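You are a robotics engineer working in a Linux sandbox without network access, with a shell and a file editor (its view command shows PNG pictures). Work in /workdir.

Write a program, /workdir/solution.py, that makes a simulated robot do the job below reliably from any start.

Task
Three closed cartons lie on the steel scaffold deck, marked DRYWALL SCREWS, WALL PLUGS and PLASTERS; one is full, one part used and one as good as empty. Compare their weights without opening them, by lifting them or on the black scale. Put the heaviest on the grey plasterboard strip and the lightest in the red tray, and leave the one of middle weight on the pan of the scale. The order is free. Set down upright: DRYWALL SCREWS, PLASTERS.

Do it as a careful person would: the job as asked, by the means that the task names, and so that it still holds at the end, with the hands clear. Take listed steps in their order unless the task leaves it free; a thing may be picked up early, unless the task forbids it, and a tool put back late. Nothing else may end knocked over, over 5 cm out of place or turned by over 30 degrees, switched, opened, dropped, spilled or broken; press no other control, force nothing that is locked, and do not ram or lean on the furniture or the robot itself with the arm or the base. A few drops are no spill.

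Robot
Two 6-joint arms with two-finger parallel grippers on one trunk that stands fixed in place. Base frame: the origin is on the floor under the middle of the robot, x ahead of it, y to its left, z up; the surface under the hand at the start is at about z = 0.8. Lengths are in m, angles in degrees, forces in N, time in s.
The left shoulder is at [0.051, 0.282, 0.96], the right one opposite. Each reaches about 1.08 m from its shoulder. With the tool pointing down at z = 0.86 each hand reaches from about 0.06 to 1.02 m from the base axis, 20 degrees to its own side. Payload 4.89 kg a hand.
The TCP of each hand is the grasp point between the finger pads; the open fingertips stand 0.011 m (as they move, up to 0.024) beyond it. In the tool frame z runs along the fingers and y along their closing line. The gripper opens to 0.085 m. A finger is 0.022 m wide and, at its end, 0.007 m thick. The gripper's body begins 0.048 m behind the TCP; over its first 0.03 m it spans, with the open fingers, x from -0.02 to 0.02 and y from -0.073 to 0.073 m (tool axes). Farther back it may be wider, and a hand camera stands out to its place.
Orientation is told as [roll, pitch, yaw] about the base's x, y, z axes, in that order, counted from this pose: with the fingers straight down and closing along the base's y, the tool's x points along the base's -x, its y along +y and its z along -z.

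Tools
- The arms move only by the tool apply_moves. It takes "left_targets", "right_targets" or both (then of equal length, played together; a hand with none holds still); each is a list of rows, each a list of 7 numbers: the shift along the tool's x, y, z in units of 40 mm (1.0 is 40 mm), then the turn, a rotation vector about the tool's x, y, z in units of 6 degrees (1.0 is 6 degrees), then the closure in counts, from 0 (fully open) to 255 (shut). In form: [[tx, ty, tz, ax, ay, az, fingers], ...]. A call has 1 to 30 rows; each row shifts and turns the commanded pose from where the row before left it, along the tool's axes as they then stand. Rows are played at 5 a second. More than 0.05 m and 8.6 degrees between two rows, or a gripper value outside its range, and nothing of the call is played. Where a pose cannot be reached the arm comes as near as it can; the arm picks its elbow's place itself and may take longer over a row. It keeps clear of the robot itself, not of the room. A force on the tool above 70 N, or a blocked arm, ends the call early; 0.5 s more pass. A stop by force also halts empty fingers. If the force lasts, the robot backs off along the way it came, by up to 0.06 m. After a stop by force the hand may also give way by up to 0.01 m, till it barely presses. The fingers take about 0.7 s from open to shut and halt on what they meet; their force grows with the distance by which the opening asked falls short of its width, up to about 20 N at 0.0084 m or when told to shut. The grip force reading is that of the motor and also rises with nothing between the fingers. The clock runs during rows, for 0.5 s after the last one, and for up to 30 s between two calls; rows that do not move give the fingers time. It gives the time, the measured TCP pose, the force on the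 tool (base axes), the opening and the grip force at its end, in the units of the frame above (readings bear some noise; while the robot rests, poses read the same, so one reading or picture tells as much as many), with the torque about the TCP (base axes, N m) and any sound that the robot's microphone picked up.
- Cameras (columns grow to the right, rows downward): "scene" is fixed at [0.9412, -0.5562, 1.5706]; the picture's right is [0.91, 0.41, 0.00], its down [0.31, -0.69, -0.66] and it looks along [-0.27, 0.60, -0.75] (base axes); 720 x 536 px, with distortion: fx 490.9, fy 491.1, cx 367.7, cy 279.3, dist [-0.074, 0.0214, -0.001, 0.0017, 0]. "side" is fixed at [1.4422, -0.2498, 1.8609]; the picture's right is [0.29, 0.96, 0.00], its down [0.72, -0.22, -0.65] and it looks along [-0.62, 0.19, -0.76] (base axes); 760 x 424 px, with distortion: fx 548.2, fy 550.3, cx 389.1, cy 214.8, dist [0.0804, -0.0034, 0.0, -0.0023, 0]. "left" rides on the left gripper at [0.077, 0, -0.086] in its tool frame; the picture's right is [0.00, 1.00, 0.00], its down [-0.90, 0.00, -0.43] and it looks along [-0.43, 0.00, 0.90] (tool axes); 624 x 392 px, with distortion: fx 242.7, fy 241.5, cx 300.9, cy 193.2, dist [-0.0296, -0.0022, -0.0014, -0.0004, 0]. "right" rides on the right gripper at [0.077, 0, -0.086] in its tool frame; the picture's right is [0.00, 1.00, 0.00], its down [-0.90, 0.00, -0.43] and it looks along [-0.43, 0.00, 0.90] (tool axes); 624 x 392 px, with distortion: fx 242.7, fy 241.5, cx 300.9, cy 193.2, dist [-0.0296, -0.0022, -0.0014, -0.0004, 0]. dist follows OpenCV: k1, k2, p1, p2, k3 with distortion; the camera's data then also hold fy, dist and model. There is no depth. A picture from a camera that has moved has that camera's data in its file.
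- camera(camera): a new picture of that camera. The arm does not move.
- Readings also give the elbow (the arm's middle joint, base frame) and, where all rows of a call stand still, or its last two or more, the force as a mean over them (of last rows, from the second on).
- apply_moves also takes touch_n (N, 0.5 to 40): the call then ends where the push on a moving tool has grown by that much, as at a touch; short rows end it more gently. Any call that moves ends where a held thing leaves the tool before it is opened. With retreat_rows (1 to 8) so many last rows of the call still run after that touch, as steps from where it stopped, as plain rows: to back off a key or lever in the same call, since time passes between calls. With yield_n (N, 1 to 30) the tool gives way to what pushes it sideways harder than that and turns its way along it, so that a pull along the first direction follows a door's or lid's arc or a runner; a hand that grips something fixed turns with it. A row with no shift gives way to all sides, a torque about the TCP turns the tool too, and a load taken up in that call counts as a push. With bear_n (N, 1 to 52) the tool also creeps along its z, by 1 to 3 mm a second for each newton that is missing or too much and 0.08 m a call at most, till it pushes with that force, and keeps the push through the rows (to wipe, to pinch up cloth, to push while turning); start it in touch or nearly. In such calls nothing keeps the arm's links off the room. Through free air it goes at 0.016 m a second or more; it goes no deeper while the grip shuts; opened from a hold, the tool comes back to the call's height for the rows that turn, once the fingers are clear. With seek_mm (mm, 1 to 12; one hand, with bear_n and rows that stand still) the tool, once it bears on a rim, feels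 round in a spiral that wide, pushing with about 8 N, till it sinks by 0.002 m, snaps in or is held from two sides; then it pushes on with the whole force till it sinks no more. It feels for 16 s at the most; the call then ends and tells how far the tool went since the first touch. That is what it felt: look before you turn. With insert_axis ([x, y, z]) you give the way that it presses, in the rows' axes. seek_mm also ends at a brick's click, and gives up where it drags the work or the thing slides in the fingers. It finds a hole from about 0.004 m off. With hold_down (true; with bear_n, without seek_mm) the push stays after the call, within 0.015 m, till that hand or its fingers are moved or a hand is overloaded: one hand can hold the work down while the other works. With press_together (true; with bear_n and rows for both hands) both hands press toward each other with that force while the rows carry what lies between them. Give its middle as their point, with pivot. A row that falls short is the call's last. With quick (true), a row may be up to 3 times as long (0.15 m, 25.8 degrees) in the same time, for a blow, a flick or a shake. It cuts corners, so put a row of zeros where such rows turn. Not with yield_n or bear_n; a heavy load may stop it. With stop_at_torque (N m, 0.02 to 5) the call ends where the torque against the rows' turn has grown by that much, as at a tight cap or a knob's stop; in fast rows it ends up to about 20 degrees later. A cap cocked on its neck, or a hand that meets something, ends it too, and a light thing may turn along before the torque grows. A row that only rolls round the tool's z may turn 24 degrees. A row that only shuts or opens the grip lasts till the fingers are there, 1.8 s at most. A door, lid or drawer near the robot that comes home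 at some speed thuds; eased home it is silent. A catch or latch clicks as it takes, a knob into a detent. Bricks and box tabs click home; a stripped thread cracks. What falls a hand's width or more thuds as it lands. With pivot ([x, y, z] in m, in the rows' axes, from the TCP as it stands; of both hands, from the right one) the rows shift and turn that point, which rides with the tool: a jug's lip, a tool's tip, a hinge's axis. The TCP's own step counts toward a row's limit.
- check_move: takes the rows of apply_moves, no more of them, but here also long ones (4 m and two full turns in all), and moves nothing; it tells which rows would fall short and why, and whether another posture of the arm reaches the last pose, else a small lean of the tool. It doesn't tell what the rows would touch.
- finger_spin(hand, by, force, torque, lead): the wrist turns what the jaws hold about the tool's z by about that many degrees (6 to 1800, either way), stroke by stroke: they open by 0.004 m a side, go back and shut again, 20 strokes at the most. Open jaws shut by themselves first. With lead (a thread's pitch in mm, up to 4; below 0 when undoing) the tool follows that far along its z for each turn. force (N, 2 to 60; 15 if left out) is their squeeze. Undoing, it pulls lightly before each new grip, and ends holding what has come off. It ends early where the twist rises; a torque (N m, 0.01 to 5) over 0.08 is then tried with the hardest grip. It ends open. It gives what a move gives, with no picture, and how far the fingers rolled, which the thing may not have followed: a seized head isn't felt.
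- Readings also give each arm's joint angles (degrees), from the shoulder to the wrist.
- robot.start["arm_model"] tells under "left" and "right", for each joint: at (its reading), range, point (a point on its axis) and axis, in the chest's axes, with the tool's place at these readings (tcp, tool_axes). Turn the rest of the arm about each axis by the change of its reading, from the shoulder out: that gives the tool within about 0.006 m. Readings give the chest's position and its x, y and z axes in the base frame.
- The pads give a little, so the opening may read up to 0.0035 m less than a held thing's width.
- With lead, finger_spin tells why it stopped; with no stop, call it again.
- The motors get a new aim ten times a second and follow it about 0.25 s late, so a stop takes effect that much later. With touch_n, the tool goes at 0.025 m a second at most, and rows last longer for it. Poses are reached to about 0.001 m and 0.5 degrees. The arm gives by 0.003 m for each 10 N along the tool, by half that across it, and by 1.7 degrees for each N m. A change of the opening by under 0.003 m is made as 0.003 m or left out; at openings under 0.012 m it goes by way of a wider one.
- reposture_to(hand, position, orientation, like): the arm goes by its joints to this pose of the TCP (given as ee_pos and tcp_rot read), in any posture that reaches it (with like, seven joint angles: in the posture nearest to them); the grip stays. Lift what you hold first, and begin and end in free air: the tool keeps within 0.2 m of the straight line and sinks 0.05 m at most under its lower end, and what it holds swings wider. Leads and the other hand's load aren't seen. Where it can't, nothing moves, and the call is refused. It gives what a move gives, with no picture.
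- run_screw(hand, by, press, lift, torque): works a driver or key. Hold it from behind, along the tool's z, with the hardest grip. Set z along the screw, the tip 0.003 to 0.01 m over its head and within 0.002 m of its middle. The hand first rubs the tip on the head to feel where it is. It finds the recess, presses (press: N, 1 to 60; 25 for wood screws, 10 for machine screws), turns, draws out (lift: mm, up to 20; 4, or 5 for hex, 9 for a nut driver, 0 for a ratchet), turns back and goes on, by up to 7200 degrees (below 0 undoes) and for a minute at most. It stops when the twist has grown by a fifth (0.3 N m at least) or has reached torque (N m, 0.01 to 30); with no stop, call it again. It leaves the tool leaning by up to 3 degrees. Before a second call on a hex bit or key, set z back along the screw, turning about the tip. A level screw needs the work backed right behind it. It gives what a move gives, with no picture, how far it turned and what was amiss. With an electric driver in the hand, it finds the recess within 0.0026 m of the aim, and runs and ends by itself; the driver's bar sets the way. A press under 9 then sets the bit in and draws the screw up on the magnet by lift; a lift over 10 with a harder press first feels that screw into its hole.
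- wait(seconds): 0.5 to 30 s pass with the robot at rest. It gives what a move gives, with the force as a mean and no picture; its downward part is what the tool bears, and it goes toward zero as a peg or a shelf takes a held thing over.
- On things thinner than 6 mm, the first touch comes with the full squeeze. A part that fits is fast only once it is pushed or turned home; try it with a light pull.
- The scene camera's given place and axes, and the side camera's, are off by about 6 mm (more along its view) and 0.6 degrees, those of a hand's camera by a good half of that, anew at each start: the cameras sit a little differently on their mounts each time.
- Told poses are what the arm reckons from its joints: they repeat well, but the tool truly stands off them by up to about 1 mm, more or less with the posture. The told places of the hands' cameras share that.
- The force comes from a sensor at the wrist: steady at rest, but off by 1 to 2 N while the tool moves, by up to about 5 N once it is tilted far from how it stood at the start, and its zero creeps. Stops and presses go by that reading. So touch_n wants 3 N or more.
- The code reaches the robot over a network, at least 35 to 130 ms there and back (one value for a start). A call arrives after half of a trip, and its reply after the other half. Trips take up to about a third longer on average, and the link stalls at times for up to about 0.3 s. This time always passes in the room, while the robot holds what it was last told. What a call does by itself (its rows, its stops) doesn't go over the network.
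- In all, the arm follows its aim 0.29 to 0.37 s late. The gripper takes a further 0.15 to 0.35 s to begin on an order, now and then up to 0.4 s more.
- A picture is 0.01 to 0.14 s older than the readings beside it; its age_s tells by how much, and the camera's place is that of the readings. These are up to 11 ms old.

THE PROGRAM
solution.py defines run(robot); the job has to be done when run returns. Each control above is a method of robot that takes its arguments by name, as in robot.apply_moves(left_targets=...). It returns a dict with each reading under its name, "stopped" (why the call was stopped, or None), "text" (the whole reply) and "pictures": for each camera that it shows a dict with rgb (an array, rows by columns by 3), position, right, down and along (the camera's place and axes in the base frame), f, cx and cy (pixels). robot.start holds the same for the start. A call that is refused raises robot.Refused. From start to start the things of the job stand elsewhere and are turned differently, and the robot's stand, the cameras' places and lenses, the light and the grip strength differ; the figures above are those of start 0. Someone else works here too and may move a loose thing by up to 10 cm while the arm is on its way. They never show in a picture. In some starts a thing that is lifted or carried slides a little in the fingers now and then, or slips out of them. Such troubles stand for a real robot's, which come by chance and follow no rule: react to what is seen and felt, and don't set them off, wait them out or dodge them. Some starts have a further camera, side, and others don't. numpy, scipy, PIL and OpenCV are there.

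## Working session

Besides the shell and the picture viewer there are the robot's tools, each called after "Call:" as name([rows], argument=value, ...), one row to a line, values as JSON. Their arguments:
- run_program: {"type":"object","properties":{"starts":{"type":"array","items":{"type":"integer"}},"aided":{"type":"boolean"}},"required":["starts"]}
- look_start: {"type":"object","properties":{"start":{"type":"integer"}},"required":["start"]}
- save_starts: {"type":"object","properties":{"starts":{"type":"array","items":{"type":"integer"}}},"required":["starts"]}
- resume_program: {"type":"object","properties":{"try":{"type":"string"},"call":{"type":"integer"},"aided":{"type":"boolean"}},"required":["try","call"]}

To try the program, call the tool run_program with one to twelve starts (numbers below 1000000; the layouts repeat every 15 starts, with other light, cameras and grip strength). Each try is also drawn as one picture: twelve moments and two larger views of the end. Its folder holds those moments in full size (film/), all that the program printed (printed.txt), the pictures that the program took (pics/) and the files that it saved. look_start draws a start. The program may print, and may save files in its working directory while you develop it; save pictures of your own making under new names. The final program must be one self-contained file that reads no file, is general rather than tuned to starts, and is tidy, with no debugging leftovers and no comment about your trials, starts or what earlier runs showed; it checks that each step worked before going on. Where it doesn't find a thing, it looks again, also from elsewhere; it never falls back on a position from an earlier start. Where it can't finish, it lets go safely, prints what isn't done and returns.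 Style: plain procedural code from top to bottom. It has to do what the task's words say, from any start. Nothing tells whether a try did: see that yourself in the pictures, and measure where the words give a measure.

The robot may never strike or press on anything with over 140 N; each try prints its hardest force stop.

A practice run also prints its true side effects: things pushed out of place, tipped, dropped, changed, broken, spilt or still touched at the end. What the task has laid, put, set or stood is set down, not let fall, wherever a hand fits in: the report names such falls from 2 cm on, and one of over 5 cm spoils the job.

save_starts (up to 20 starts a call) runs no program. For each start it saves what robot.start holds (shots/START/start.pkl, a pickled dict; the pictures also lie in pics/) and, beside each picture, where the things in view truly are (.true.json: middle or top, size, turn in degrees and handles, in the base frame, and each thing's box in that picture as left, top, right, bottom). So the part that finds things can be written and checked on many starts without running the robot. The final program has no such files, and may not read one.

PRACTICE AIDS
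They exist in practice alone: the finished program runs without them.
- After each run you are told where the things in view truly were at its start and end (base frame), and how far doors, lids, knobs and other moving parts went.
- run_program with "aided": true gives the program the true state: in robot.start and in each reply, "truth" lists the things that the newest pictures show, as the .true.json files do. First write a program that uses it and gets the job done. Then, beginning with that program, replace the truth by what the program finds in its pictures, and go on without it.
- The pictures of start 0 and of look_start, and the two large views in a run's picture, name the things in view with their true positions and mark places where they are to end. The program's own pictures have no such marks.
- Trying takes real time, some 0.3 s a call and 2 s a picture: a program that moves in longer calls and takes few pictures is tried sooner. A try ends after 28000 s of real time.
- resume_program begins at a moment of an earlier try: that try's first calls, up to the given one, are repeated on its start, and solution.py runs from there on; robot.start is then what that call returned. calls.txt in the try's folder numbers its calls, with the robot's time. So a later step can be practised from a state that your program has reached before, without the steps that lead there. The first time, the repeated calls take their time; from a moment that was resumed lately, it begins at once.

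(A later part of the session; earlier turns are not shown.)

Call:
run_program(starts=[50,41,63,53,45,52], aided=true)

```text
start 50: the program ran to its end; ended at 2182 s after 928 calls; force stops 0; side effects: screw stock on the floor; picture: runs/009_start50/film.png
truly, at the start (base frame, m): drywall screw box middle [0.558, 0.021, 0.84], turned 58.0 degrees; plasterboard strip middle [0.823, 0.028, 0.81], turned -122.0 degrees; plaster box middle [0.645, 0.146, 0.83], turned -175.0 degrees; reject tray middle [0.83, -0.24, 0.825], turned 0.0 degrees; wall plug box middle [0.562, -0.17, 0.83], turned 163.0 degrees; bench scale pan top [0.62, 0.338, 0.818], turned 0.0 degrees; grinder wheel middle [0.635, -0.298, 0.851], turned to -0.0 degrees (shut 0.0, open 360.0); angle grinder switch middle [0.544, -0.398, 0.877], turned to -0.0 degrees (shut 0.0, open 60.0); bench scale middle [0.62, 0.32, 0.809], turned 0.0 degrees; angle grinder middle [0.546, -0.417, 0.836], turned 67.0 degrees; bench scale tare button middle [0.675, 0.234, 0.819], slid to -0.0 (shut 0.0, open 0.002); grinding disc middle [0.722, -0.427, 0.803], turned 30.0 degrees; steel square middle [0.81, -0.064, 0.802], turned -22.0 degrees; battery pack middle [0.486, -0.523, 0.845], turned 67.0 degrees; cordless screwdriver chuck middle [0.746, 0.478, 0.824], turned to -0.0 degrees (shut 0.0, open 360.0); screwdriver direction switch middle [0.818, 0.431, 0.855], turned to -0.0 degrees (shut 0.0, open 60.0)
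truly, at the end (base frame, m): drywall screw box middle [0.54, 0.221, 0.04], turned 43.0 degrees; plasterboard strip middle [0.824, 0.028, 0.81], turned -122.0 degrees; plaster box middle [0.833, -0.241, 0.834], turned -179.0 degrees; reject tray middle [0.83, -0.24, 0.825], turned 0.0 degrees; wall plug box middle [0.62, 0.337, 0.848], turned 180.0 degrees; bench scale pan top [0.62, 0.338, 0.818], turned 0.0 degrees; grinder wheel middle [0.635, -0.298, 0.851], turned to -0.0 degrees (shut 0.0, open 360.0); angle grinder switch middle [0.544, -0.398, 0.877], turned to -0.0 degrees (shut 0.0, open 60.0); bench scale tare button middle [0.675, 0.234, 0.819], slid to -0.0 (shut 0.0, open 0.002); angle grinder middle [0.546, -0.417, 0.836], turned 67.0 degrees; bench scale middle [0.62, 0.32, 0.809], turned 0.0 degrees; grinding disc middle [0.722, -0.427, 0.803], turned 30.0 degrees; battery pack middle [0.486, -0.523, 0.845], turned 67.0 degrees; screwdriver direction switch middle [0.818, 0.431, 0.855], turned to -0.0 degrees (shut 0.0, open 60.0)
truly, parts that move: grinder wheel turns from 0 (shut) to 360 (open) degrees: -0 at the start, -0 to -0 on the way, -0 at the end; angle grinder switch turns from 0 (shut) to 60 (open) degrees: -0 at the start, -0 to -0 on the way, -0 at the end; bench scale tare button slides from 0 (shut) to 2 (open) mm: -0 at the start, -0 to -0 on the way, -0 at the end; cordless screwdriver chuck turns from 0 (shut) to 360 (open) degrees: -0 at the start, -0 to -0 on the way, -0 at the end; screwdriver direction switch turns from 0 (shut) to 60 (open) degrees: -0 at the start, -0 to -0 on the way, -0 at the end; cordless screwdriver run button slides from 0 (shut) to 4 (open) mm: -0 at the start, -0 to -0 on the way, -0 at the end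; pack A catch turns from 0 (shut) to 28 (open) degrees: -0 at the start, -0 to -0 on the way, -0 at the end
Not done: DRYWALL SCREWS to the plasterboard strip

start 41: the program ran to its end; ended at 346 s after 172 calls; force stops 0; side effects: none; picture: runs/009_start41/film.png
truly, at the start (base frame, m): drywall screw box middle [0.624, -0.051, 0.84], turned -6.0 degrees; plasterboard strip middle [0.823, -0.022, 0.81], turned -122.0 degrees; plaster box middle [0.626, 0.07, 0.83], turned 102.0 degrees; reject tray middle [0.83, -0.29, 0.825], turned 0.0 degrees; wall plug box middle [0.537, -0.182, 0.83], turned 43.0 degrees; bench scale pan top [0.62, 0.288, 0.818], turned 0.0 degrees; grinder wheel middle [0.635, -0.348, 0.851], turned to -0.0 degrees (shut 0.0, open 360.0); angle grinder switch middle [0.544, -0.448, 0.877], turned to -0.0 degrees (shut 0.0, open 60.0); angle grinder middle [0.546, -0.467, 0.836], turned 67.0 degrees; bench scale middle [0.62, 0.27, 0.809], turned 0.0 degrees; bench scale tare button middle [0.675, 0.184, 0.819], slid to -0.0 (shut 0.0, open 0.002); battery pack middle [0.486, -0.573, 0.845], turned 67.0 degrees; grinding disc middle [0.722, -0.477, 0.803], turned 30.0 degrees; steel square middle [0.81, -0.114, 0.802], turned -22.0 degrees; cordless screwdriver chuck middle [0.746, 0.428, 0.824], turned to -0.0 degrees (shut 0.0, open 360.0); screwdriver direction switch middle [0.818, 0.381, 0.855], turned to -0.0 degrees (shut 0.0, open 60.0)
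truly, at the end (base frame, m): drywall screw box middle [0.824, -0.021, 0.856], turned 60.0 degrees; plasterboard strip middle [0.823, -0.022, 0.81], turned -122.0 degrees; plaster box middle [0.834, -0.293, 0.834], turned 90.0 degrees; reject tray middle [0.83, -0.29, 0.825], turned 0.0 degrees; wall plug box middle [0.621, 0.29, 0.848], turned 1.0 degrees; bench scale pan top [0.62, 0.288, 0.818], turned 0.0 degrees; grinder wheel middle [0.635, -0.348, 0.851], turned to -0.0 degrees (shut 0.0, open 360.0); bench scale middle [0.62, 0.27, 0.809], turned 0.0 degrees; bench scale tare button middle [0.675, 0.184, 0.819], slid to -0.0 (shut 0.0, open 0.002); angle grinder switch middle [0.544, -0.448, 0.877], turned to -0.0 degrees (shut 0.0, open 60.0); angle grinder middle [0.546, -0.467, 0.836], turned 67.0 degrees; screwdriver direction switch middle [0.818, 0.381, 0.855], turned to -0.0 degrees (shut 0.0, open 60.0); cordless screwdriver chuck middle [0.746, 0.428, 0.824], turned to -0.0 degrees (shut 0.0, open 360.0); steel square middle [0.81, -0.114, 0.802], turned -22.0 degrees
truly, parts that move: grinder wheel turns from 0 (shut) to 360 (open) degrees: -0 at the start, -0 to -0 on the way, -0 at the end; angle grinder switch turns from 0 (shut) to 60 (open) degrees: -0 at the start, -0 to -0 on the way, -0 at the end; bench scale tare button slides from 0 (shut) to 2 (open) mm: -0 at the start, -0 to -0 on the way, -0 at the end; cordless screwdriver chuck turns from 0 (shut) to 360 (open) degrees: -0 at the start, -0 to -0 on the way, -0 at the end; screwdriver direction switch turns from 0 (shut) to 60 (open) degrees: -0 at the start, -0 to -0 on the way, -0 at the end; cordless screwdriver run button slides from 0 (shut) to 4 (open) mm: -0 at the start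, -0 to -0 on the way, -0 at the end; pack A catch turns from 0 (shut) to 28 (open) degrees: -0 at the start, -0 to -0 on the way, -0 at the end

start 63: the program ran to its end; ended at 369 s after 184 calls; force stops 0; side effects: none; picture: runs/009_start63/film.png
truly, at the start (base frame, m): drywall screw box middle [0.613, 0.02, 0.84], turned -145.0 degrees; plasterboard strip middle [0.823, 0.028, 0.81], turned -122.0 degrees; plaster box middle [0.661, 0.145, 0.83], turned 160.0 degrees; reject tray middle [0.83, -0.24, 0.825], turned 0.0 degrees; wall plug box middle [0.52, -0.106, 0.83], turned 1.0 degrees; bench scale pan top [0.62, 0.338, 0.818], turned 0.0 degrees; bench scale middle [0.62, 0.32, 0.809], turned 0.0 degrees; grinder wheel middle [0.635, -0.298, 0.851], turned to -0.0 degrees (shut 0.0, open 360.0); bench scale tare button middle [0.675, 0.234, 0.819], slid to -0.0 (shut 0.0, open 0.002); angle grinder switch middle [0.544, -0.398, 0.877], turned to -0.0 degrees (shut 0.0, open 60.0); angle grinder middle [0.546, -0.417, 0.836], turned 67.0 degrees; cordless screwdriver chuck middle [0.746, 0.478, 0.824], turned to -0.0 degrees (shut 0.0, open 360.0); screwdriver direction switch middle [0.818, 0.431, 0.855], turned to -0.0 degrees (shut 0.0, open 60.0); steel square middle [0.81, -0.064, 0.802], turned -22.0 degrees; cordless screwdriver run button middle [0.825, 0.457, 0.824], slid to -0.0 (shut 0.0, open 0.004); grinding disc middle [0.722, -0.427, 0.803], turned 30.0 degrees
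truly, at the end (base frame, m): drywall screw box middle [0.825, 0.025, 0.856], turned -120.0 degrees; plasterboard strip middle [0.823, 0.028, 0.81], turned -122.0 degrees; plaster box middle [0.832, -0.242, 0.834], turned -179.0 degrees; reject tray middle [0.83, -0.24, 0.825], turned 0.0 degrees; wall plug box middle [0.622, 0.339, 0.848], turned 91.0 degrees; bench scale pan top [0.62, 0.338, 0.818], turned 0.0 degrees; grinder wheel middle [0.635, -0.298, 0.851], turned to -0.0 degrees (shut 0.0, open 360.0); angle grinder switch middle [0.544, -0.398, 0.877], turned to -0.0 degrees (shut 0.0, open 60.0); bench scale tare button middle [0.675, 0.234, 0.819], slid to -0.0 (shut 0.0, open 0.002); angle grinder middle [0.546, -0.417, 0.836], turned 67.0 degrees; bench scale middle [0.62, 0.32, 0.809], turned 0.0 degrees; grinding disc middle [0.722, -0.427, 0.803], turned 30.0 degrees; battery pack middle [0.486, -0.523, 0.845], turned 67.0 degrees; screwdriver direction switch middle [0.818, 0.431, 0.855], turned to -0.0 degrees (shut 0.0, open 60.0)
truly, parts that move: grinder wheel turns from 0 (shut) to 360 (open) degrees: -0 at the start, -0 to -0 on the way, -0 at the end; bench scale tare button slides from 0 (shut) to 2 (open) mm: -0 at the start, -0 to -0 on the way, -0 at the end; angle grinder switch turns from 0 (shut) to 60 (open) degrees: -0 at the start, -0 to -0 on the way, -0 at the end; cordless screwdriver chuck turns from 0 (shut) to 360 (open) degrees: -0 at the start, -0 to -0 on the way, -0 at the end; screwdriver direction switch turns from 0 (shut) to 60 (open) degrees: -0 at the start, -0 to -0 on the way, -0 at the end; cordless screwdriver run button slides from 0 (shut) to 4 (open) mm: -0 at the start, -0 to -0 on the way, -0 at the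 end; pack A catch turns from 0 (shut) to 28 (open) degrees: -0 at the start, -0 to -0 on the way, -0 at the end

start 53: the program ran to its end; ended at 504 s after 264 calls; force stops 0; side effects: none; picture: runs/009_start53/film.png
truly, at the start (base frame, m): drywall screw box middle [0.514, 0.026, 0.84], turned 124.0 degrees; plasterboard strip middle [0.773, 0.028, 0.81], turned -122.0 degrees; plaster box middle [0.515, 0.151, 0.83], turned 9.0 degrees; reject tray middle [0.78, -0.24, 0.825], turned 0.0 degrees; wall plug box middle [0.492, -0.156, 0.83], turned -175.0 degrees; bench scale pan top [0.57, 0.338, 0.818], turned 0.0 degrees; grinder wheel middle [0.585, -0.298, 0.851], turned to -0.0 degrees (shut 0.0, open 360.0); angle grinder switch middle [0.494, -0.398, 0.877], turned to -0.0 degrees (shut 0.0, open 60.0); angle grinder middle [0.496, -0.417, 0.836], turned 67.0 degrees; grinding disc middle [0.672, -0.427, 0.803], turned 30.0 degrees; bench scale tare button middle [0.625, 0.234, 0.819], slid to -0.0 (shut 0.0, open 0.002); bench scale middle [0.57, 0.32, 0.809], turned 0.0 degrees; tape measure middle [0.805, -0.454, 0.818], turned -40.0 degrees; steel square middle [0.76, -0.064, 0.802], turned -22.0 degrees; screwdriver direction switch middle [0.768, 0.431, 0.855], turned to -0.0 degrees (shut 0.0, open 60.0); battery pack middle [0.436, -0.523, 0.845], turned 67.0 degrees
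truly, at the end (base frame, m): drywall screw box middle [0.783, -0.241, 0.844], turned -180.0 degrees; plasterboard strip middle [0.765, 0.036, 0.81], turned -123.0 degrees; plaster box middle [0.574, 0.342, 0.848], turned 0.0 degrees; reject tray middle [0.78, -0.24, 0.825], turned 0.0 degrees; wall plug box middle [0.774, 0.027, 0.846], turned -121.0 degrees; bench scale pan top [0.57, 0.338, 0.818], turned 0.0 degrees; grinder wheel middle [0.585, -0.298, 0.851], turned to -0.0 degrees (shut 0.0, open 360.0); angle grinder switch middle [0.494, -0.398, 0.877], turned to -0.0 degrees (shut 0.0, open 60.0); bench scale tare button middle [0.625, 0.234, 0.819], slid to -0.0 (shut 0.0, open 0.002); bench scale middle [0.57, 0.32, 0.809], turned 0.0 degrees; angle grinder middle [0.496, -0.417, 0.836], turned 67.0 degrees; screwdriver direction switch middle [0.768, 0.431, 0.855], turned to -0.0 degrees (shut 0.0, open 60.0); grinding disc middle [0.672, -0.427, 0.803], turned 30.0 degrees; cordless screwdriver chuck middle [0.696, 0.478, 0.824], turned to -0.0 degrees (shut 0.0, open 360.0); steel square middle [0.76, -0.063, 0.802], turned -22.0 degrees; battery pack middle [0.436, -0.523, 0.845], turned 67.0 degrees
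truly, parts that move: grinder wheel turns from 0 (shut) to 360 (open) degrees: -0 at the start, -0 to -0 on the way, -0 at the end; angle grinder switch turns from 0 (shut) to 60 (open) degrees: -0 at the start, -0 to -0 on the way, -0 at the end; bench scale tare button slides from 0 (shut) to 2 (open) mm: -0 at the start, -0 to -0 on the way, -0 at the end; screwdriver direction switch turns from 0 (shut) to 60 (open) degrees: -0 at the start, -0 to -0 on the way, -0 at the end; cordless screwdriver chuck turns from 0 (shut) to 360 (open) degrees: -0 at the start, -0 to -0 on the way, -0 at the end; cordless screwdriver run button slides from 0 (shut) to 4 (open) mm: -0 at the start, -0 to -0 on the way, -0 at the end; pack A catch turns from 0 (shut) to 28 (open) degrees: -0 at the start, -0 to -0 on the way, -0 at the end

start 45: the program ran to its end; ended at 1845 s after 624 calls; force stops 0; side effects: dressing tipped; picture: runs/009_start45/film.png
truly, at the start (base frame, m): drywall screw box middle [0.676, -0.043, 0.84], turned -178.0 degrees; plasterboard strip middle [0.873, -0.022, 0.81], turned -122.0 degrees; plaster box middle [0.571, 0.085, 0.83], turned 172.0 degrees; reject tray middle [0.88, -0.29, 0.825], turned 0.0 degrees; wall plug box middle [0.686, -0.217, 0.83], turned -90.0 degrees; bench scale pan top [0.67, 0.288, 0.818], turned 0.0 degrees; bench scale middle [0.67, 0.27, 0.809], turned 0.0 degrees; bench scale tare button middle [0.725, 0.184, 0.819], slid to -0.0 (shut 0.0, open 0.002); angle grinder switch middle [0.594, -0.448, 0.877], turned to -0.0 degrees (shut 0.0, open 60.0); grinder wheel middle [0.685, -0.348, 0.851], turned to -0.0 degrees (shut 0.0, open 360.0); angle grinder middle [0.596, -0.467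, 0.836], turned 67.0 degrees; cordless screwdriver chuck middle [0.796, 0.428, 0.824], turned to -0.0 degrees (shut 0.0, open 360.0); battery pack middle [0.536, -0.573, 0.845], turned 67.0 degrees; screwdriver direction switch middle [0.868, 0.381, 0.855], turned to -0.0 degrees (shut 0.0, open 60.0)
truly, at the end (base frame, m): drywall screw box middle [0.669, -0.07, 0.84], turned -180.0 degrees; plasterboard strip middle [0.873, -0.022, 0.81], turned -122.0 degrees; plaster box middle [0.878, -0.15, 0.84], turned 8.0 degrees; reject tray middle [0.88, -0.29, 0.825], turned 0.0 degrees; wall plug box middle [0.771, 0.09, 0.83], turned -90.0 degrees; bench scale pan top [0.67, 0.288, 0.818], turned 0.0 degrees; grinder wheel middle [0.685, -0.348, 0.851], turned to -0.0 degrees (shut 0.0, open 360.0); angle grinder switch middle [0.594, -0.448, 0.877], turned to -0.0 degrees (shut 0.0, open 60.0); bench scale middle [0.67, 0.27, 0.809], turned 0.0 degrees; bench scale tare button middle [0.725, 0.184, 0.819], slid to -0.0 (shut 0.0, open 0.002); angle grinder middle [0.596, -0.467, 0.836], turned 67.0 degrees
truly, parts that move: bench scale tare button slides from 0 (shut) to 2 (open) mm: -0 at the start, -0 to -0 on the way, -0 at the end; angle grinder switch turns from 0 (shut) to 60 (open) degrees: -0 at the start, -0 to -0 on the way, -0 at the end; grinder wheel turns from 0 (shut) to 360 (open) degrees: -0 at the start, -0 to -0 on the way, -0 at the end; cordless screwdriver chuck turns from 0 (shut) to 360 (open) degrees: -0 at the start, -0 to -0 on the way, -0 at the end; screwdriver direction switch turns from 0 (shut) to 60 (open) degrees: -0 at the start, -0 to -0 on the way, -0 at the end; cordless screwdriver run button slides from 0 (shut) to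 4 (open) mm: -0 at the start, -0 to -0 on the way, -0 at the end
Not done: DRYWALL SCREWS is not sorted, as not all cartons were weighed
Not done: WALL PLUGS is not sorted, as not all cartons were weighed
Not done: PLASTERS is not sorted, as not all cartons were weighed

start 52: the program ran to its end; ended at 524 s after 257 calls; force stops 0; side effects: none; picture: runs/009_start52/film.png
truly, at the start (base frame, m): drywall screw box middle [0.678, 0.023, 0.84], turned -40.0 degrees; plasterboard strip middle [0.873, 0.028, 0.81], turned -122.0 degrees; plaster box middle [0.681, 0.145, 0.83], turned -17.0 degrees; reject tray middle [0.88, -0.24, 0.825], turned 0.0 degrees; wall plug box middle [0.618, -0.123, 0.83], turned -1.0 degrees; bench scale pan top [0.67, 0.338, 0.818], turned 0.0 degrees; angle grinder switch middle [0.594, -0.398, 0.877], turned to -0.0 degrees (shut 0.0, open 60.0); grinder wheel middle [0.685, -0.298, 0.851], turned to -0.0 degrees (shut 0.0, open 360.0); angle grinder middle [0.596, -0.417, 0.836], turned 67.0 degrees; bench scale middle [0.67, 0.32, 0.809], turned 0.0 degrees; bench scale tare button middle [0.725, 0.234, 0.819], slid to -0.0 (shut 0.0, open 0.002); battery pack middle [0.536, -0.523, 0.845], turned 67.0 degrees; pack A catch middle [0.516, -0.572, 0.844], turned to -0.0 degrees (shut 0.0, open 28.0); grinding disc middle [0.772, -0.427, 0.803], turned 30.0 degrees
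truly, at the end (base frame, m): drywall screw box middle [0.873, 0.03, 0.856], turned 59.0 degrees; plasterboard strip middle [0.873, 0.028, 0.81], turned -122.0 degrees; plaster box middle [0.882, -0.24, 0.834], turned 0.0 degrees; reject tray middle [0.88, -0.24, 0.825], turned 0.0 degrees; wall plug box middle [0.669, 0.339, 0.848], turned 0.0 degrees; bench scale pan top [0.67, 0.338, 0.818], turned 0.0 degrees; angle grinder switch middle [0.594, -0.398, 0.877], turned to -0.0 degrees (shut 0.0, open 60.0); grinder wheel middle [0.685, -0.298, 0.851], turned to -0.0 degrees (shut 0.0, open 360.0); angle grinder middle [0.596, -0.417, 0.836], turned 67.0 degrees; bench scale middle [0.67, 0.32, 0.809], turned 0.0 degrees; bench scale tare button middle [0.725, 0.234, 0.819], slid to -0.0 (shut 0.0, open 0.002); battery pack middle [0.536, -0.523, 0.845], turned 67.0 degrees
truly, parts that move: angle grinder switch turns from 0 (shut) to 60 (open) degrees: -0 at the start, -0 to -0 on the way, -0 at the end; grinder wheel turns from 0 (shut) to 360 (open) degrees: -0 at the start, -0 to -0 on the way, -0 at the end; bench scale tare button slides from 0 (shut) to 2 (open) mm: -0 at the start, -0 to -0 on the way, -0 at the end; pack A catch turns from 0 (shut) to 28 (open) degrees: -0 at the start, -0 to -0 on the way, -0 at the end; screwdriver direction switch turns from 0 (shut) to 60 (open) degrees: -0 at the start, -0 to -0 on the way, -0 at the end; cordless screwdriver run button slides from 0 (shut) to 4 (open) mm: -0 at the start, -0 to -0 on the way, -0 at the end; cordless screwdriver chuck turns from 0 (shut) to 360 (open) degrees: -0 at the start, -0 to -0 on the way, -0 at the end
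```

```bash
cd /workdir; f(){ sed -n '/SCENARIO/,$p' runs/009_start$1/trace.txt | grep -vE "go_to_station|load_on|let_go" | sed 's/DRYWALL //; s/ | plaste.*//; s/move<//; s/<do_job//' | cut -c1-175 | head -$2; }; echo == 53; f 53 26; echo == 50; f 50 75
```

```text
== 53
SCENARIO set SCREWS ('on', 'plasterboard strip', 0, -0.052, 0)
SURVEY DRYWAL [ 0.3 -1.3 -1.3] y-1.0 t11/11 | WALL P [-0.7 -1.5  0. ] y0.1 t0/0 | PLASTE [ 0.1 -4.9  0. ] y-0.4 t0/0
NEXT_JOB WALL PLUGS right -> None goal [ 0.491 -0.158  0.83 ] tool [0. 0. 5.] cost 0.01 grasp [0. 0. 0.] room 0.0145 0.0s
  43 97.8 r travel<approach [0.4902, -0.1581, 0.9244] [-0.2, 0.3, 5.0] F [0.4, -0.3, 1.2] w 0.0851 0.1   
LOOK_CLOSELY True WALL P [-0.2  0.3  0. ] y0.0 t0/0 | DRYWAL [ 0.3 -1.3 -1.3] y-1.0 t11/11 | PLASTE [ 0.1 -4.9  0. ] y-0.4 t0/0 0.4s
  45 100.6 r approach [0.492, -0.1559, 0.892] [-0.2, 0.3, 5.0] F [0.2, -0.1, 0.8] w 0.0851 0.1   
LOOK_CLOSELY True WALL P [0.1 0.5 0. ] y0.0 t0/0 | DRYWAL [ 0.3 -1.3 -1.3] y-1.0 t11/11 | PLASTE [ 0.1 -4.9  0. ] y-0.4 t0/0 0.4s
  47 102.5 r pick_up [0.4918, -0.1549, 0.892] [0.3, -0.2, 5.0] F [0.5, -0.1, 0.8] w 0.0851 0.1   
  48 108.0 r pick_up [0.4921, -0.1549, 0.831] [0.3, -0.2, 5.0] F [0.7, -0.3, 1.0] w 0.0851 0.1   
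  50 110.6 r set_jaws<pick_up [0.4921, -0.1552, 0.8314] [-0.3, -0.2, 5.0] F [-0.1, 0.5, 3.4] w 0.0744 15.6   
  51 112.3 r move_up<pick_up [0.4918, -0.1553, 0.8345] [0.2, -0.2, 5.0] F [0.6, -0.2, -4.5] w 0.0739 14.4 held [-0.  0.  1.] tilt 0  
  53 115.3 r set_jaws<pick_up [0.4918, -0.1553, 0.8345] [0.2, -0.2, 5.0] F [0.8, -0.3, -4.8] w 0.0736 25.6 held [-0.  0.  1.] tilt 0  
  54 117.2 r move_up<pick_up [0.492, -0.1554, 0.8621] [0.2, -0.2, 5.0] F [0.5, -0.2, -5.1] w 0.0736 25.9 held [ 0. -1.  2.] tilt 0  
  55 118.8 r move_up<pick_up [0.492, -0.1554, 0.8571] [0.2, -0.2, 5.0] F [0.4, -0.2, -4.2] w 0.0736 25.7 held [ 0. -1.  2.] tilt 0  
WALL PLUGS weighs 5.0 N
  57 122.0 r lower [0.4925, -0.1552, 0.8451] [-0.3, 0.3, 5.0] F [0.7, 0.0, -3.9] w 0.0736 25.8 held [ 1. -1.  2.] tilt 0  
  58 124.5 r lower [0.4924, -0.1554, 0.832] [-0.3, 0.3, 5.0] F [0.5, 0.2, -4.2] w 0.0736 25.6 held [ 0. -1.  2.] tilt 0 stopped in row 10 (right hand): the force on the tool c
LOWER 0.0019 0.0s
LOOK_CLOSELY True WALL P [0.2 0.9 0. ] y-0.1 t0/0 | DRYWAL [ 0.3 -1.3 -1.3] y-1.0 t11/11 | PLASTE [ 0.1 -4.9  0. ] y-0.4 t0/0 0.5s
NEXT_JOB PLASTERS right -> None goal [0.515 0.146 0.83 ] tool [0. 0. 9.] cost 0.02 grasp [0.    0.    0.005] room 0.0158 0.0s
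  62 130.1 r travel<approach [0.4922, -0.1555, 0.9239] [-0.3, 0.1, 5.0] F [0.8, -0.3, 0.2] w 0.0851 0.1   
  63 132.7 r travel<approach [0.513, 0.147, 0.9257] [0.2, 0.0, 8.6] F [0.4, -0.4, 0.5] w 0.0851 0.0   
LOOK_CLOSELY True PLASTE [-0.4 -0.6  0. ] y-0.4 t0/0 | DRYWAL [ 0.3 -1.3 -1.3] y-1.0 t11/11 | WALL P [0.2 0.9 0. ] y-0.1 t0/0 0.3s
  65 135.4 r approach [0.5152, 0.1493, 0.8916] [0.2, 0.0, 9.1] F [0.5, 0.0, 1.0] w 0.0544 0.1   
LOOK_CLOSELY True PLASTE [-0.1 -0.1  0. ] y-0.4 t0/0 | DRYWAL [ 0.3 -1.3 -1.3] y-1.0 t11/11 | WALL P [0.2 0.9 0. ] y-0.1 t0/0 0.3s
  67 137.2 r pick_up [0.5153, 0.1517, 0.8919] [-0.3, 0.0, 8.6] F [0.7, -0.3, 0.8] w 0.0544 0.0   
== 50
SCENARIO set SCREWS ('roll', 52)
SURVEY DRYWAL [ 1.2 -1.   0.5] y0.4 t90/90 | WALL P [ 2.8 -0.3  0. ] y0.3 t0/0 | PLASTE [ 2.7 -0.4  0. ] y-0.1 t0/0
NEXT_JOB PLASTERS right -> None goal [0.648 0.146 0.83 ] tool [0. 0. 5.] cost 0.01 grasp [0.    0.    0.005] room 0.0158 0.0s
  43 103.8 r travel<approach [0.6483, 0.1457, 0.9247] [0.2, 0.0, 4.7] F [-0.1, -0.1, -0.2] w 0.0853 0.0   
LOOK_CLOSELY True PLASTE [2.3 0.4 0. ] y-0.3 t0/0 | DRYWAL [0.6 0.6 0.5] y-0.0 t90/90 | WALL P [ 2.8 -0.3  0. ] y0.3 t0/0 0.3s
  45 106.5 r approach [0.6474, 0.1463, 0.8918] [0.2, 0.0, 4.7] F [-0.4, 0.5, 0.3] w 0.0543 0.1   
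LOOK_CLOSELY True PLASTE [2.5 0.5 0. ] y-0.3 t0/0 | DRYWAL [0.5 0.4 0.5] y0.3 t90/90 | WALL P [ 2.8 -0.3  0. ] y0.3 t0/0 0.3s
  47 108.3 r pick_up [0.6476, 0.1462, 0.892] [-0.5, -0.2, 4.7] F [-0.1, 0.5, -0.3] w 0.0543 0.1   
  48 113.5 r pick_up [0.6476, 0.1465, 0.8352] [0.0, -0.1, 4.7] F [-0.2, 0.2, 0.6] w 0.0543 0.0   
  50 116.3 r set_jaws<pick_up [0.6477, 0.1465, 0.8354] [0.2, 0.4, 4.7] F [-0.3, 0.2, 0.1] w 0.0397 6.8   
  51 118.1 r move_up<pick_up [0.6483, 0.1462, 0.8398] [0.2, 0.4, 4.7] F [-0.5, -0.3, -0.5] w 0.0397 6.6 held [ 2. -0. -1.] tilt 0  
  53 121.3 r move_up<pick_up [0.6485, 0.1462, 0.8665] [0.2, 0.3, 4.7] F [-0.2, 0.4, -1.0] w 0.0397 6.6 held [ 2. -0.  0.] tilt 0  
  54 123.1 r move_up<pick_up [0.648, 0.1457, 0.861] [0.2, 0.4, 4.7] F [0.1, 0.1, -0.8] w 0.0397 6.3 held [ 3.  1. -0.] tilt 0  
PLASTERS weighs 0.9 N
  56 126.4 r lower [0.6472, 0.1468, 0.8508] [0.0, -0.1, 4.7] F [-0.2, -0.1, 0.1] w 0.0397 6.6 held [ 2.  0. -1.] tilt 0  
  57 129.3 r lower [0.6475, 0.1471, 0.8351] [0.0, -0.2, 4.7] F [-0.3, 0.5, 0.8] w 0.0397 9.8 held [ 3.  0. -0.] tilt 0 stopped in row 12 (right hand): the force on the tool ch
LOWER -0.0004 0.0s
LOOK_CLOSELY True PLASTE [2.3 0.3 0. ] y-0.4 t0/0 | DRYWAL [0.1 0.4 0.5] y0.7 t90/90 | WALL P [ 2.8 -0.3  0. ] y0.3 t0/0 0.3s
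NEXT_JOB WALL PLUGS right -> None goal [ 0.565 -0.17   0.83 ] tool [  0.   0. -17.] cost 0.04 grasp [0. 0. 0.] room 0.0145 0.0s
  61 134.7 r travel<approach [0.647, 0.1469, 0.9235] [0.0, -0.1, 4.7] F [0.0, 0.1, -0.7] w 0.0853 0.1   
  62 137.6 r travel<approach [0.565, -0.1713, 0.923] [0.2, -0.4, -16.4] F [-0.2, 0.4, -0.3] w 0.0853 0.0   
LOOK_CLOSELY True WALL P [ 2.1 -0.9  0. ] y0.2 t0/0 | DRYWAL [ 2.3 -0.5  0.5] y0.1 t90/90 | PLASTE [2.3 0.3 0. ] y-0.4 t0/0 0.4s
  64 140.3 r approach [0.5649, -0.1709, 0.8916] [0.1, 0.2, -16.8] F [0.0, 0.1, 0.1] w 0.0853 0.1   
LOOK_CLOSELY True WALL P [ 2. -1.  0.] y0.1 t0/0 | DRYWAL [ 2.3 -0.5  0.5] y0.1 t90/90 | PLASTE [2.3 0.3 0. ] y-0.4 t0/0 0.5s
  66 142.4 r pick_up [0.5637, -0.1704, 0.8916] [-0.2, 0.2, -17.1] F [0.1, -0.4, 0.0] w 0.0853 0.1   
  67 147.9 r pick_up [0.5639, -0.1707, 0.831] [-0.2, -0.3, -17.1] F [0.5, -0.2, 0.4] w 0.0853 0.1   
  69 151.2 r set_jaws<pick_up [0.5639, -0.1706, 0.8313] [-0.2, -0.3, -17.1] F [-0.1, -0.6, 1.5] w 0.0745 10.2   
  70 153.0 r move_up<pick_up [0.5635, -0.1709, 0.8341] [-0.2, -0.3, -17.1] F [0.0, -0.1, -5.1] w 0.0745 9.8 held [2. 0. 1.] tilt 0  
  72 155.5 r set_jaws<pick_up [0.5636, -0.1709, 0.8346] [-0.2, -0.3, -17.1] F [0.2, -0.1, -5.0] w 0.0737 33.7 held [2. 0. 1.] tilt 0  
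  73 157.4 r move_up<pick_up [0.5635, -0.1708, 0.8619] [-0.2, -0.3, -17.1] F [-0.1, 0.1, -5.4] w 0.0737 33.3 held [2. 0. 2.] tilt 0  
  74 159.2 r move_up<pick_up [0.5634, -0.1709, 0.857] [-0.2, -0.3, -17.1] F [-0.5, -0.2, -4.7] w 0.0737 32.9 held [2. 0. 1.] tilt 0  
WALL PLUGS weighs 5.5 N
  76 162.4 r lower [0.5636, -0.171, 0.8449] [0.3, 0.1, -16.6] F [0.0, 0.6, -4.5] w 0.0737 33.7 held [2. 0. 1.] tilt 1  
  77 165.2 r lower [0.564, -0.171, 0.8317] [0.1, -0.1, -16.7] F [0.1, 0.1, -4.7] w 0.0737 33.1 held [2. 0. 2.] tilt 0 stopped in row 11 (right hand): the force on the tool cha
LOWER 0.0016 0.0s
LOOK_CLOSELY True WALL P [ 2.1 -1.5  0. ] y-0.6 t0/0 | DRYWAL [ 2.3 -0.5  0.5] y0.1 t90/90 | PLASTE [2.3 0.3 0. ] y-0.4 t0/0 0.4s
NEXT_JOB PLASTERS right -> None goal [0.657 0.139 0.83 ] tool [ 0.  0. -0.] cost 13.04 grasp [0.    0.    0.005] room 0.0158 0.9s
  81 171.7 r travel<approach [0.5641, -0.1709, 0.9237] [0.1, -0.2, -16.7] F [-0.2, 0.2, -0.8] w 0.0848 0.1   
  82 174.7 r travel<approach [0.6476, 0.1473, 0.9238] [0.1, 0.2, 4.6] F [-0.4, 0.4, 0.1] w 0.0848 0.1   
LOOK_CLOSELY True PLASTE [2.6 0.3 0. ] y-0.5 t0/0 | DRYWAL [0.7 0.6 0.5] y0.0 t90/90 | WALL P [ 2.1 -1.5  0. ] y-0.6 t0/0 0.3s
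  84 177.3 r approach [0.6479, 0.1474, 0.8921] [0.1, 0.1, 4.5] F [-0.2, 0.4, 0.1] w 0.054 0.0   
LOOK_CLOSELY True PLASTE [2.4 0.3 0. ] y-0.5 t0/0 | DRYWAL [0.7 0.6 0.5] y0.0 t90/90 | WALL P [ 2.1 -1.5  0. ] y-0.6 t0/0 0.3s
  86 179.2 r pick_up [0.6479, 0.1475, 0.8922] [0.1, 0.1, 4.5] F [-0.4, 0.3, -0.1] w 0.054 0.0   
  87 184.3 r pick_up [0.6479, 0.1471, 0.836] [-0.1, -0.3, 4.5] F [-0.1, 0.4, 0.4] w 0.054 0.1   
  89 187.2 r set_jaws<pick_up [0.6479, 0.1471, 0.8362] [-0.1, -0.3, 4.5] F [-0.2, 0.1, 0.5] w 0.0397 7.7   
  90 189.4 r travel<carry [0.6476, 0.1466, 0.9248] [-0.1, -0.3, 4.5] F [-0.4, 0.4, -0.9] w 0.0397 7.8 held [ 3. -0.  0.] tilt 0  
  91 190.9 r travel<carry [0.6573, 0.1393, 0.9263] [0.1, 0.2, 0.1] F [-0.4, 0.5, -0.7] w 0.0397 6.7 held [ 3. -0.  1.] tilt 0  
  92 195.4 r lower [0.6575, 0.1392, 0.8509] [-0.1, -0.1, -0.3] F [-0.6, 0.3, -0.1] w 0.0397 7.5 held [ 3. -0.  0.] tilt 0  
  93 198.2 r lower [0.6577, 0.1393, 0.8361] [-0.1, -0.2, -0.3] F [-0.4, 0.2, 1.1] w 0.0397 7.4 held [ 3. -0.  1.] tilt 0 stopped in row 11 (right hand): the force on the tool 
LOWER 0.0006 0.0s
LOOK_CLOSELY True PLASTE [1.8 0.1 0. ] y-0.4 t0/0 | DRYWAL [-1.3 -0.6  0.5] y0.0 t90/90 | WALL P [ 2.1 -1.5  0. ] y-0.6 t0/0 0.3s
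NEXT_JOB SCREWS right -> None goal [0.557 0.019 0.865] tool [-0. 45. 60.] cost 46.68 grasp [0.   0.03 0.  ] room 0.0158 0.7s
  97 204.5 r travel<approach [0.6577, 0.1391, 0.927] [-0.1, -0.2, -0.3] F [-0.2, 0.5, -0.3] w 0.0853 0.0   
  98 208.7 r travel<approach [0.5584, 0.02, 0.9379] [-0.1, -44.7, 58.3] F [-1.2, 1.4, -0.1] w 0.0853 0.1   
LOOK_CLOSELY True DRYWAL [0.8 4.3 0.5] y-0.1 t90/90 | WALL P [ 2.1 -1.5  0. ] y-0.6 t0/0 | PLASTE [1.8 0.1 0. ] y-0.4 t0/0 0.1s
  100 211.1 r approach [0.5595, 0.0242, 0.9068] [0.0, -45.2, 58.1] F [-1.1, 0.9, 0.3] w 0.0848 0.0   
LOOK_CLOSELY True DRYWAL [1.4 4.3 0.5] y-0.1 t90/90 | WALL P [ 2.1 -1.5  0. ] y-0.6 t0/0 | PLASTE [1.8 0.1 0. ] y-0.4 t0/0 0.1s
  102 212.7 r pick_up [0.5605, 0.0236, 0.9068] [0.0, -45.2, 57.6] F [-1.2, 1.0, 0.5] w 0.0848 0.1   
  103 216.8 r pick_up [0.5603, 0.0238, 0.8673] [-0.1, -44.7, 58.2] F [-1.5, 0.3, 0.0] w 0.0848 0.2   
  105 219.5 r set_jaws<pick_up [0.5606, 0.0234, 0.8676] [-0.3, -44.7, 58.3] F [0.4, -0.7, 0.8] w 0.0797 8.9   
  106 221.3 r move_up<pick_up [0.5602, 0.0249, 0.8689] [0.2, -44.8, 58.0] F [-1.3, 0.8, -11.0] w 0.0791 10.0 held [ 2. -1. -2.] tilt 90  
  108 223.9 r set_jaws<pick_up [0.5605, 0.0248, 0.8698] [0.2, -44.8, 58.0] F [-1.0, 1.3, -9.9] w 0.0783 33.6 held [ 3. -0. -2.] tilt 90  
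  109 225.9 r move_up<pick_up [0.5605, 0.024, 0.8978] [0.2, -44.8, 57.9] F [-1.4, 0.7, -11.1] w 0.0783 34.2 held [ 2.  0. -1.] tilt 90  
  110 227.6 r move_up<pick_up [0.5603, 0.024, 0.8928] [0.2, -44.8, 58.0] F [-0.8, 0.8, -10.8] w 0.0783 33.7 held [ 2. -0. -1.] tilt 90  
SCREWS weighs 10.9 N
  112 230.7 r travel<carry [0.5605, 0.0246, 0.984] [-0.2, -44.7, 58.2] F [-1.3, 0.7, -0.2] w 0.0732 0.0 held [83.  0. 83.] tilt 90 stopped in row 7 (right hand): the held thin
PUT_DOWN False 0.0s
SURVEY DRYWAL [ 0.8 -0.9  0.5] y0.1 t90/90 | WALL P [ 3.1 -1.   0. ] y-0.4 t0/0 | PLASTE [ 2.6 -0.3  0. ] y-0.3 t0/0
NEXT_JOB PLASTERS right -> red tray goal [ 0.835 -0.241  0.835] tool [0. 0. 0.] cost 0.42 grasp [0.    0.    0.005] room 0.0157 0.1s
  126 270.6 r travel<approach [0.659, 0.1374, 0.9227] [-0.2, -0.3, -0.4] F [-0.5, 0.2, 0.5] w 0.0853 0.0   
LOOK_CLOSELY True PLASTE [1.9 0.1 0. ] y-0.4 t0/0 | DRYWAL [-0.4 -0.2  0.5] y-0.2 t90/90 | WALL P [ 3.1 -1.   0. ] y-0.4 t0/0 0.3s
  128 273.2 r approach [0.6576, 0.1387, 0.8922] [0.0, 0.2, -0.4] F [-0.1, 0.1, 0.0] w 0.0543 0.0   
LOOK_CLOSELY True PLASTE [1.7 0.3 0. ] y-0.5 t0/0 | DRYWAL [0.1 0.8 0.5] y-0.6 t90/90 | WALL P [ 3.1 -1.   0. ] y-0.4 t0/0 0.4s
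  130 275.2 r pick_up [0.6564, 0.14, 0.8921] [-0.2, -0.3, -0.4] F [0.1, -0.1, -0.2] w 0.0543 0.0   
  131 280.3 r pick_up [0.6565, 0.1398, 0.8348] [0.0, 0.2, -0.4] F [0.0, 0.4, 0.7] w 0.0543 0.1   
```

```bash
cd /workdir; g(){ sed -n '/SCENARIO/,$p' runs/009_start$1/trace.txt | grep -E "SCEN|SURVEY|NEXT|weighs|False|!!|left the|LOWER|MOVED|reach" | sed 's/DRYWALL //; s/ | plaste.*//; s/move<//; s/<do_job//; s/ | WALL P.*| PLASTE \[.*//; s/ F \[.*held \[/ held [/' | cut -c1-150 ; }; echo == 53; sed -n '/SCENARIO/,$p' runs/009_start53/trace.txt | awk '/NEXT_JOB DRY/{c++} c==1' | grep -v go_to_st | sed 's/move<//' | cut -c1-170 | head -22; echo == 50; g 50 | sed -n '15,62p'; echo == 45;  sed -n '/SCENARIO/,$p' runs/009_start45/trace.txt | grep -E "SCEN|SURVEY|NEXT|weighs|False|!!|left the|MOVED|reach" | sed 's/DRYWAL.*| PLASTE/PLASTE/; s/ | plaste.*//' | cut -c1-150 | head -22
```

```text
== 53
NEXT_JOB DRYWALL SCREWS right -> None goal [0.692 0.058 0.84 ] tool [  0. -15.  60.] cost 11.35 grasp [0.   0.   0.01] room 0.0299 0.2s
  81 163.4 r travel<approach [0.5145, 0.151, 0.9541] [-0.2, -0.1, 8.6] F [0.5, 0.1, 0.3] w 0.0851 0.0   
  82 166.7 r travel<approach [0.833, -0.0122, 0.9545] [10.6, -13.0, 55.8] F [0.0, 0.0, 0.2] w 0.0851 0.1   
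LOOK_CLOSELY True DRYWAL [-0.3  0.3 -1.3] y-1.0 t11/11 | WALL P [0.2 0.9 0. ] y-0.1 t0/0 | PLASTE [-0.5 -0.1  0. ] y-0.7 t0/0 0.1s
  84 169.0 r approach [0.8451, -0.016, 0.9293] [10.6, -13.0, 56.3] F [-0.1, -0.1, 0.5] w 0.0851 0.1   
LOOK_CLOSELY True DRYWAL [-0.5  0.2 -1.3] y-0.9 t11/11 | WALL P [0.2 0.9 0. ] y-0.1 t0/0 | PLASTE [-0.5 -0.1  0. ] y-0.7 t0/0 0.1s
  86 170.6 r pick_up [0.8441, -0.016, 0.9287] [10.9, -13.4, 56.7] F [0.1, -0.3, 0.3] w 0.0851 0.1   
  87 176.6 r pick_up [0.8322, -0.0097, 0.859] [11.0, -12.7, 56.2] F [0.2, -0.3, 0.4] w 0.0851 0.2   
  88 178.0 r load_on<pick_up [0.8322, -0.0097, 0.859] [11.0, -12.7, 56.2] F [0.4, -0.6, 0.4] w 0.0851 0.0   
  89 179.5 r set_jaws<pick_up [0.8328, -0.0099, 0.8622] [10.9, -12.7, 56.3] F [1.0, -2.5, 5.4] w 0.0749 20.9   
  90 181.1 r move_up<pick_up [0.8327, -0.01, 0.8628] [11.1, -12.8, 56.0] F [0.9, -0.9, -1.3] w 0.0744 15.5 held [-1. -1.  3.] tilt 11  
  91 182.5 r load_on<pick_up [0.8327, -0.01, 0.863] [11.0, -12.8, 56.0] F [0.4, -1.0, -1.8] w 0.0744 15.2 held [-1. -1.  3.] tilt 11  
  92 184.3 r set_jaws<pick_up [0.8328, -0.01, 0.8631] [10.8, -12.8, 56.0] F [0.5, -0.3, -0.3] w 0.0739 26.1 held [-1. -1.  3.] tilt 11  
   !! moved plasterboard strip [0.772, 0.03, 0.81] -123.0 -> [0.766, 0.035, 0.81] -123.0 1 apply_moves
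  93 187.9 r move_up<pick_up [0.8326, -0.0091, 0.8874] [10.8, -12.8, 56.0] F [0.1, -0.3, -4.5] w 0.0739 26.0 held [ 5. -0. 27.] tilt 10  
  94 190.4 r move_up<pick_up [0.8326, -0.0096, 0.8871] [10.8, -12.9, 56.0] F [-0.2, -0.6, 3.1] w 0.0739 26.7 held [ 6. -0. 27.] tilt 10  
  95 191.7 r load_on<pick_up [0.8326, -0.0096, 0.8871] [10.8, -12.9, 56.0] F [-0.1, -0.4, 3.3] w 0.0739 26.1 held [ 6. -0. 27.] tilt 10  
DRYWALL SCREWS weighs 0.0 N
  96 193.6 r travel<carry [0.8324, -0.0096, 0.9452] [10.8, -12.8, 56.0] F [0.4, -0.4, -11.0] w 0.0739 25.8 held [ 6. -0. 27.] tilt 10  
  97 196.1 r travel<carry [0.6921, 0.0581, 0.9487] [0.5, -15.1, 60.2] F [0.6, -0.1, -10.7] w 0.0739 25.6 held [ 5. -0. 27.] tilt 1  
  98 198.5 r lower [0.6925, 0.0582, 0.918] [-0.2, -14.8, 60.2] F [0.5, -0.4, -10.5] w 0.0736 25.7 held [ 7.  0. 31.] tilt 0 stopped in row 9 (right hand): the force on th
LOWER 0.0679 0.0s
== 50
SURVEY DRYWAL [ 0.8 -0.9  0.5] y0.1 t90/90
NEXT_JOB PLASTERS right -> red tray goal [ 0.835 -0.241  0.835] tool [0. 0. 0.] cost 0.42 grasp [0.    0.    0.005] room 0.0157 0.1s
LOWER 0.0019 0.0s
NEXT_JOB WALL PLUGS left -> scale goal [0.62  0.336 0.848] tool [ 0.  0. -0.] cost 2.81 grasp [0. 0. 0.] room 0.0145 0.1s
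LOWER 0.0006 0.0s
NEXT_JOB SCREWS left -> None goal [0.557 0.019 0.865] tool [-0. 45. 60.] cost 46.68 grasp [0.   0.03 0.  ] room 0.0488 1.5s
LOWER 0.0005 0.0s
SURVEY DRYWAL [ 1.5 -1.1  0. ] y112.3 t90/90
NEXT_JOB SCREWS left -> plasterboard strip goal [0.823 0.026 0.856] tool [ -0. -45.  60.] cost 3.93 grasp [-0.035  0.     0.   ] room 0.0815 0.1s
   !! moved SCREWS [0.558, 0.019, 0.865] -16.0 -> [0.558, 0.019, 0.865] -4.0 90 apply_moves
PICK_UP False 0.0s
   !! moved SCREWS [0.558, 0.019, 0.865] -4.0 -> [0.558, 0.019, 0.865] -99.0 90 apply_moves
SURVEY DRYWAL [ 1.4 -1.2  0. ] y154.4 t90/90
NEXT_JOB SCREWS left -> plasterboard strip goal [0.823 0.026 0.856] tool [ -0. -45.  60.] cost 5.13 grasp [-0.059  0.     0.   ] room 0.1055 0.1s
   !! moved SCREWS [0.558, 0.019, 0.865] -96.0 -> [0.557, 0.019, 0.865] 50.0 90 apply_moves
LOWER 0.0667 0.0s
LOWER 0.0070 0.0s
PUT_DOWN False 0.4s
SURVEY DRYWAL [ 2.3 -2.1  0. ] y179.1 t180/180
NEXT_JOB SCREWS left -> None goal [ 0.577 -0.001  0.865] tool [ -0. -45. -30.] cost 32.00 grasp [ 0.008  0.    -0.034] room 0.0555 1.0s
LOWER 0.0050 0.0s
SURVEY DRYWAL [ 1.9 -1.3  0. ] y33.9 t90/90
NEXT_JOB SCREWS right -> plasterboard strip goal [0.823 0.026 0.856] tool [ -0. -45.  60.] cost 4.92 grasp [-0.051  0.     0.   ] room 0.0975 0.1s
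   !! moved SCREWS [0.577, 0.0, 0.865] 90.0 -> [0.577, 0.0, 0.865] -120.0 90 apply_moves
LOWER 0.0421 0.0s
LOWER 0.0721 0.0s
PUT_DOWN False 0.4s
SURVEY DRYWAL [ 1.3 -1.1  0. ] y-148.8 t90/90
NEXT_JOB SCREWS right -> plasterboard strip goal [0.823 0.026 0.856] tool [ -0. -45.  60.] cost 4.75 grasp [-0.051  0.     0.   ] room 0.0975 0.1s
LOWER 0.0421 0.0s
LOWER 0.0113 0.0s
PUT_DOWN False 0.4s
   !! moved SCREWS [0.429, 0.169, 0.054] 64.0 -> [0.54, 0.221, 0.04] 43.0 0 apply_moves
SURVEY DRYWAL [ 412.7 -468.9  807.8] y-138.3 t123/0
NEXT_JOB PLASTERS right -> None goal [ 0.677 -0.201  0.83 ] tool [ 0.  0. -0.] cost 23.16 grasp [0.    0.    0.005] room 0.0128 1.1s
  345 814.4 r lower [0.6774, -0.2006, 0.909] [0.0, -0.1, -0.2] held [-10.  -0.  74.] tilt 0 stopped in row 5 (right hand): the held thing left the too
LOWER 0.0735 0.0s
PUT_DOWN False 0.0s
SURVEY DRYWAL [ 402.2 -446.   819.9] y-124.0 t119/0
NEXT_JOB PLASTERS right -> red tray goal [ 0.835 -0.241  0.835] tool [0. 0. 0.] cost 0.17 grasp [0.    0.    0.005] room 0.0158 0.1s
LOWER -0.0014 0.0s
NEXT_JOB PLASTERS right -> None goal [ 0.677 -0.201  0.83 ] tool [ 0.  0. -0.] cost 23.17 grasp [0.    0.    0.005] room 0.0128 1.3s
LOWER 0.0084 0.0s
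NEXT_JOB PLASTERS right -> red tray goal [ 0.835 -0.241  0.835] tool [0. 0. 0.] cost 0.17 grasp [0.    0.    0.005] room 0.0158 0.1s
NEW_PLACES MOVED {'red tray': array([ 0.806, -0.229])} 0.2s
LOWER -0.0017 0.0s
NEXT_JOB PLASTERS right -> None goal [ 0.677 -0.201  0.83 ] tool [ 0.  0. -0.] cost 33.16 grasp [0.    0.    0.005] room 0.0128 1.3s
  430 985.4 r travel<carry [0.6771, -0.201, 0.9259] [0.1, 0.1, -0.1] held [ 2. -2. 90.] tilt 0 stopped in row 9 (right hand): the held thing left the 
== 45
SCENARIO set PLASTERS ('on', 'red tray', 0.0, 0.085, 90)
SURVEY PLASTE [-186.2  -81.4   -2. ] y-98.0 t78/90
NEXT_JOB DRYWALL SCREWS right -> None goal [ 0.674 -0.043  0.84 ] tool [0. 0. 2.] cost 0.01 grasp [0.   0.   0.01] room 0.0345 0.0s
DRYWALL SCREWS weighs 11.4 N
NEXT_JOB WALL PLUGS right -> None goal [ 0.685 -0.215  0.83 ] tool [ 0.  0. 89.] cost 2.22 grasp [0. 0. 0.] room 0.0127 0.0s
LOOK_CLOSELY False WALL P [-1.3  1.6  0. ] y-0.7 t0/0 | PLASTE [-188.3  -77.4   -2. ] y-95.9 t78/90 0.2s
SURVEY PLASTE [-186.3  -80.1    0.7] y-94.1 t73/90
APPROACH False 22.1s
NEXT_JOB WALL PLUGS right -> None goal [ 0.684 -0.216  0.83 ] tool [ 0.  0. 90.] cost 2.62 grasp [0.    0.    0.008] room 0.0103 0.0s
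LOOK_CLOSELY False WALL P [-2.1  0.6  0. ] y-0.3 t0/0 | PLASTE [-186.3  -80.1    0.7] y-94.1 t73/90 0.3s
SURVEY PLASTE [-193.6  -56.8   16.3] y-108.4 t68/90
APPROACH False 22.7s
NEXT_JOB WALL PLUGS right -> None goal [ 0.684 -0.217  0.83 ] tool [ 0.  0. 89.] cost 3.42 grasp [0.    0.    0.024] room 0.0101 0.0s
WALL PLUGS weighs 4.5 N
NEXT_JOB WALL PLUGS right -> None goal [0.67 0.09 0.83] tool [ 0.  0. 90.] cost 18.79 grasp [0.    0.    0.024] room 0.0078 0.7s
  117 272.2 r move<travel<carry [0.6808, -0.2175, 0.9689] [-0.4, 0.0, 89.0] F [0.5, -0.1, -0.3] w 0.0656 0.1 held [ -3.   1. 115.] tilt 0 stopped in r
PUT_DOWN False 0.0s
SURVEY PLASTE [-192.4  -72.7    6.6] y-92.9 t68/90
NEXT_JOB WALL PLUGS right -> None goal [0.63 0.09 0.83] tool [  0.   0. -90.] cost 18.34 grasp [0.    0.    0.016] room 0.0109 0.7s
LOOK_CLOSELY False WALL P [-0.9  0.6  0. ] y0.2 t0/0 | PLASTE [-192.4  -72.7    6.6] y-92.9 t68/90 0.3s
SURVEY PLASTE [-193.7  -70.8    9.4] y-92.7 t67/90
APPROACH False 27.1s
```

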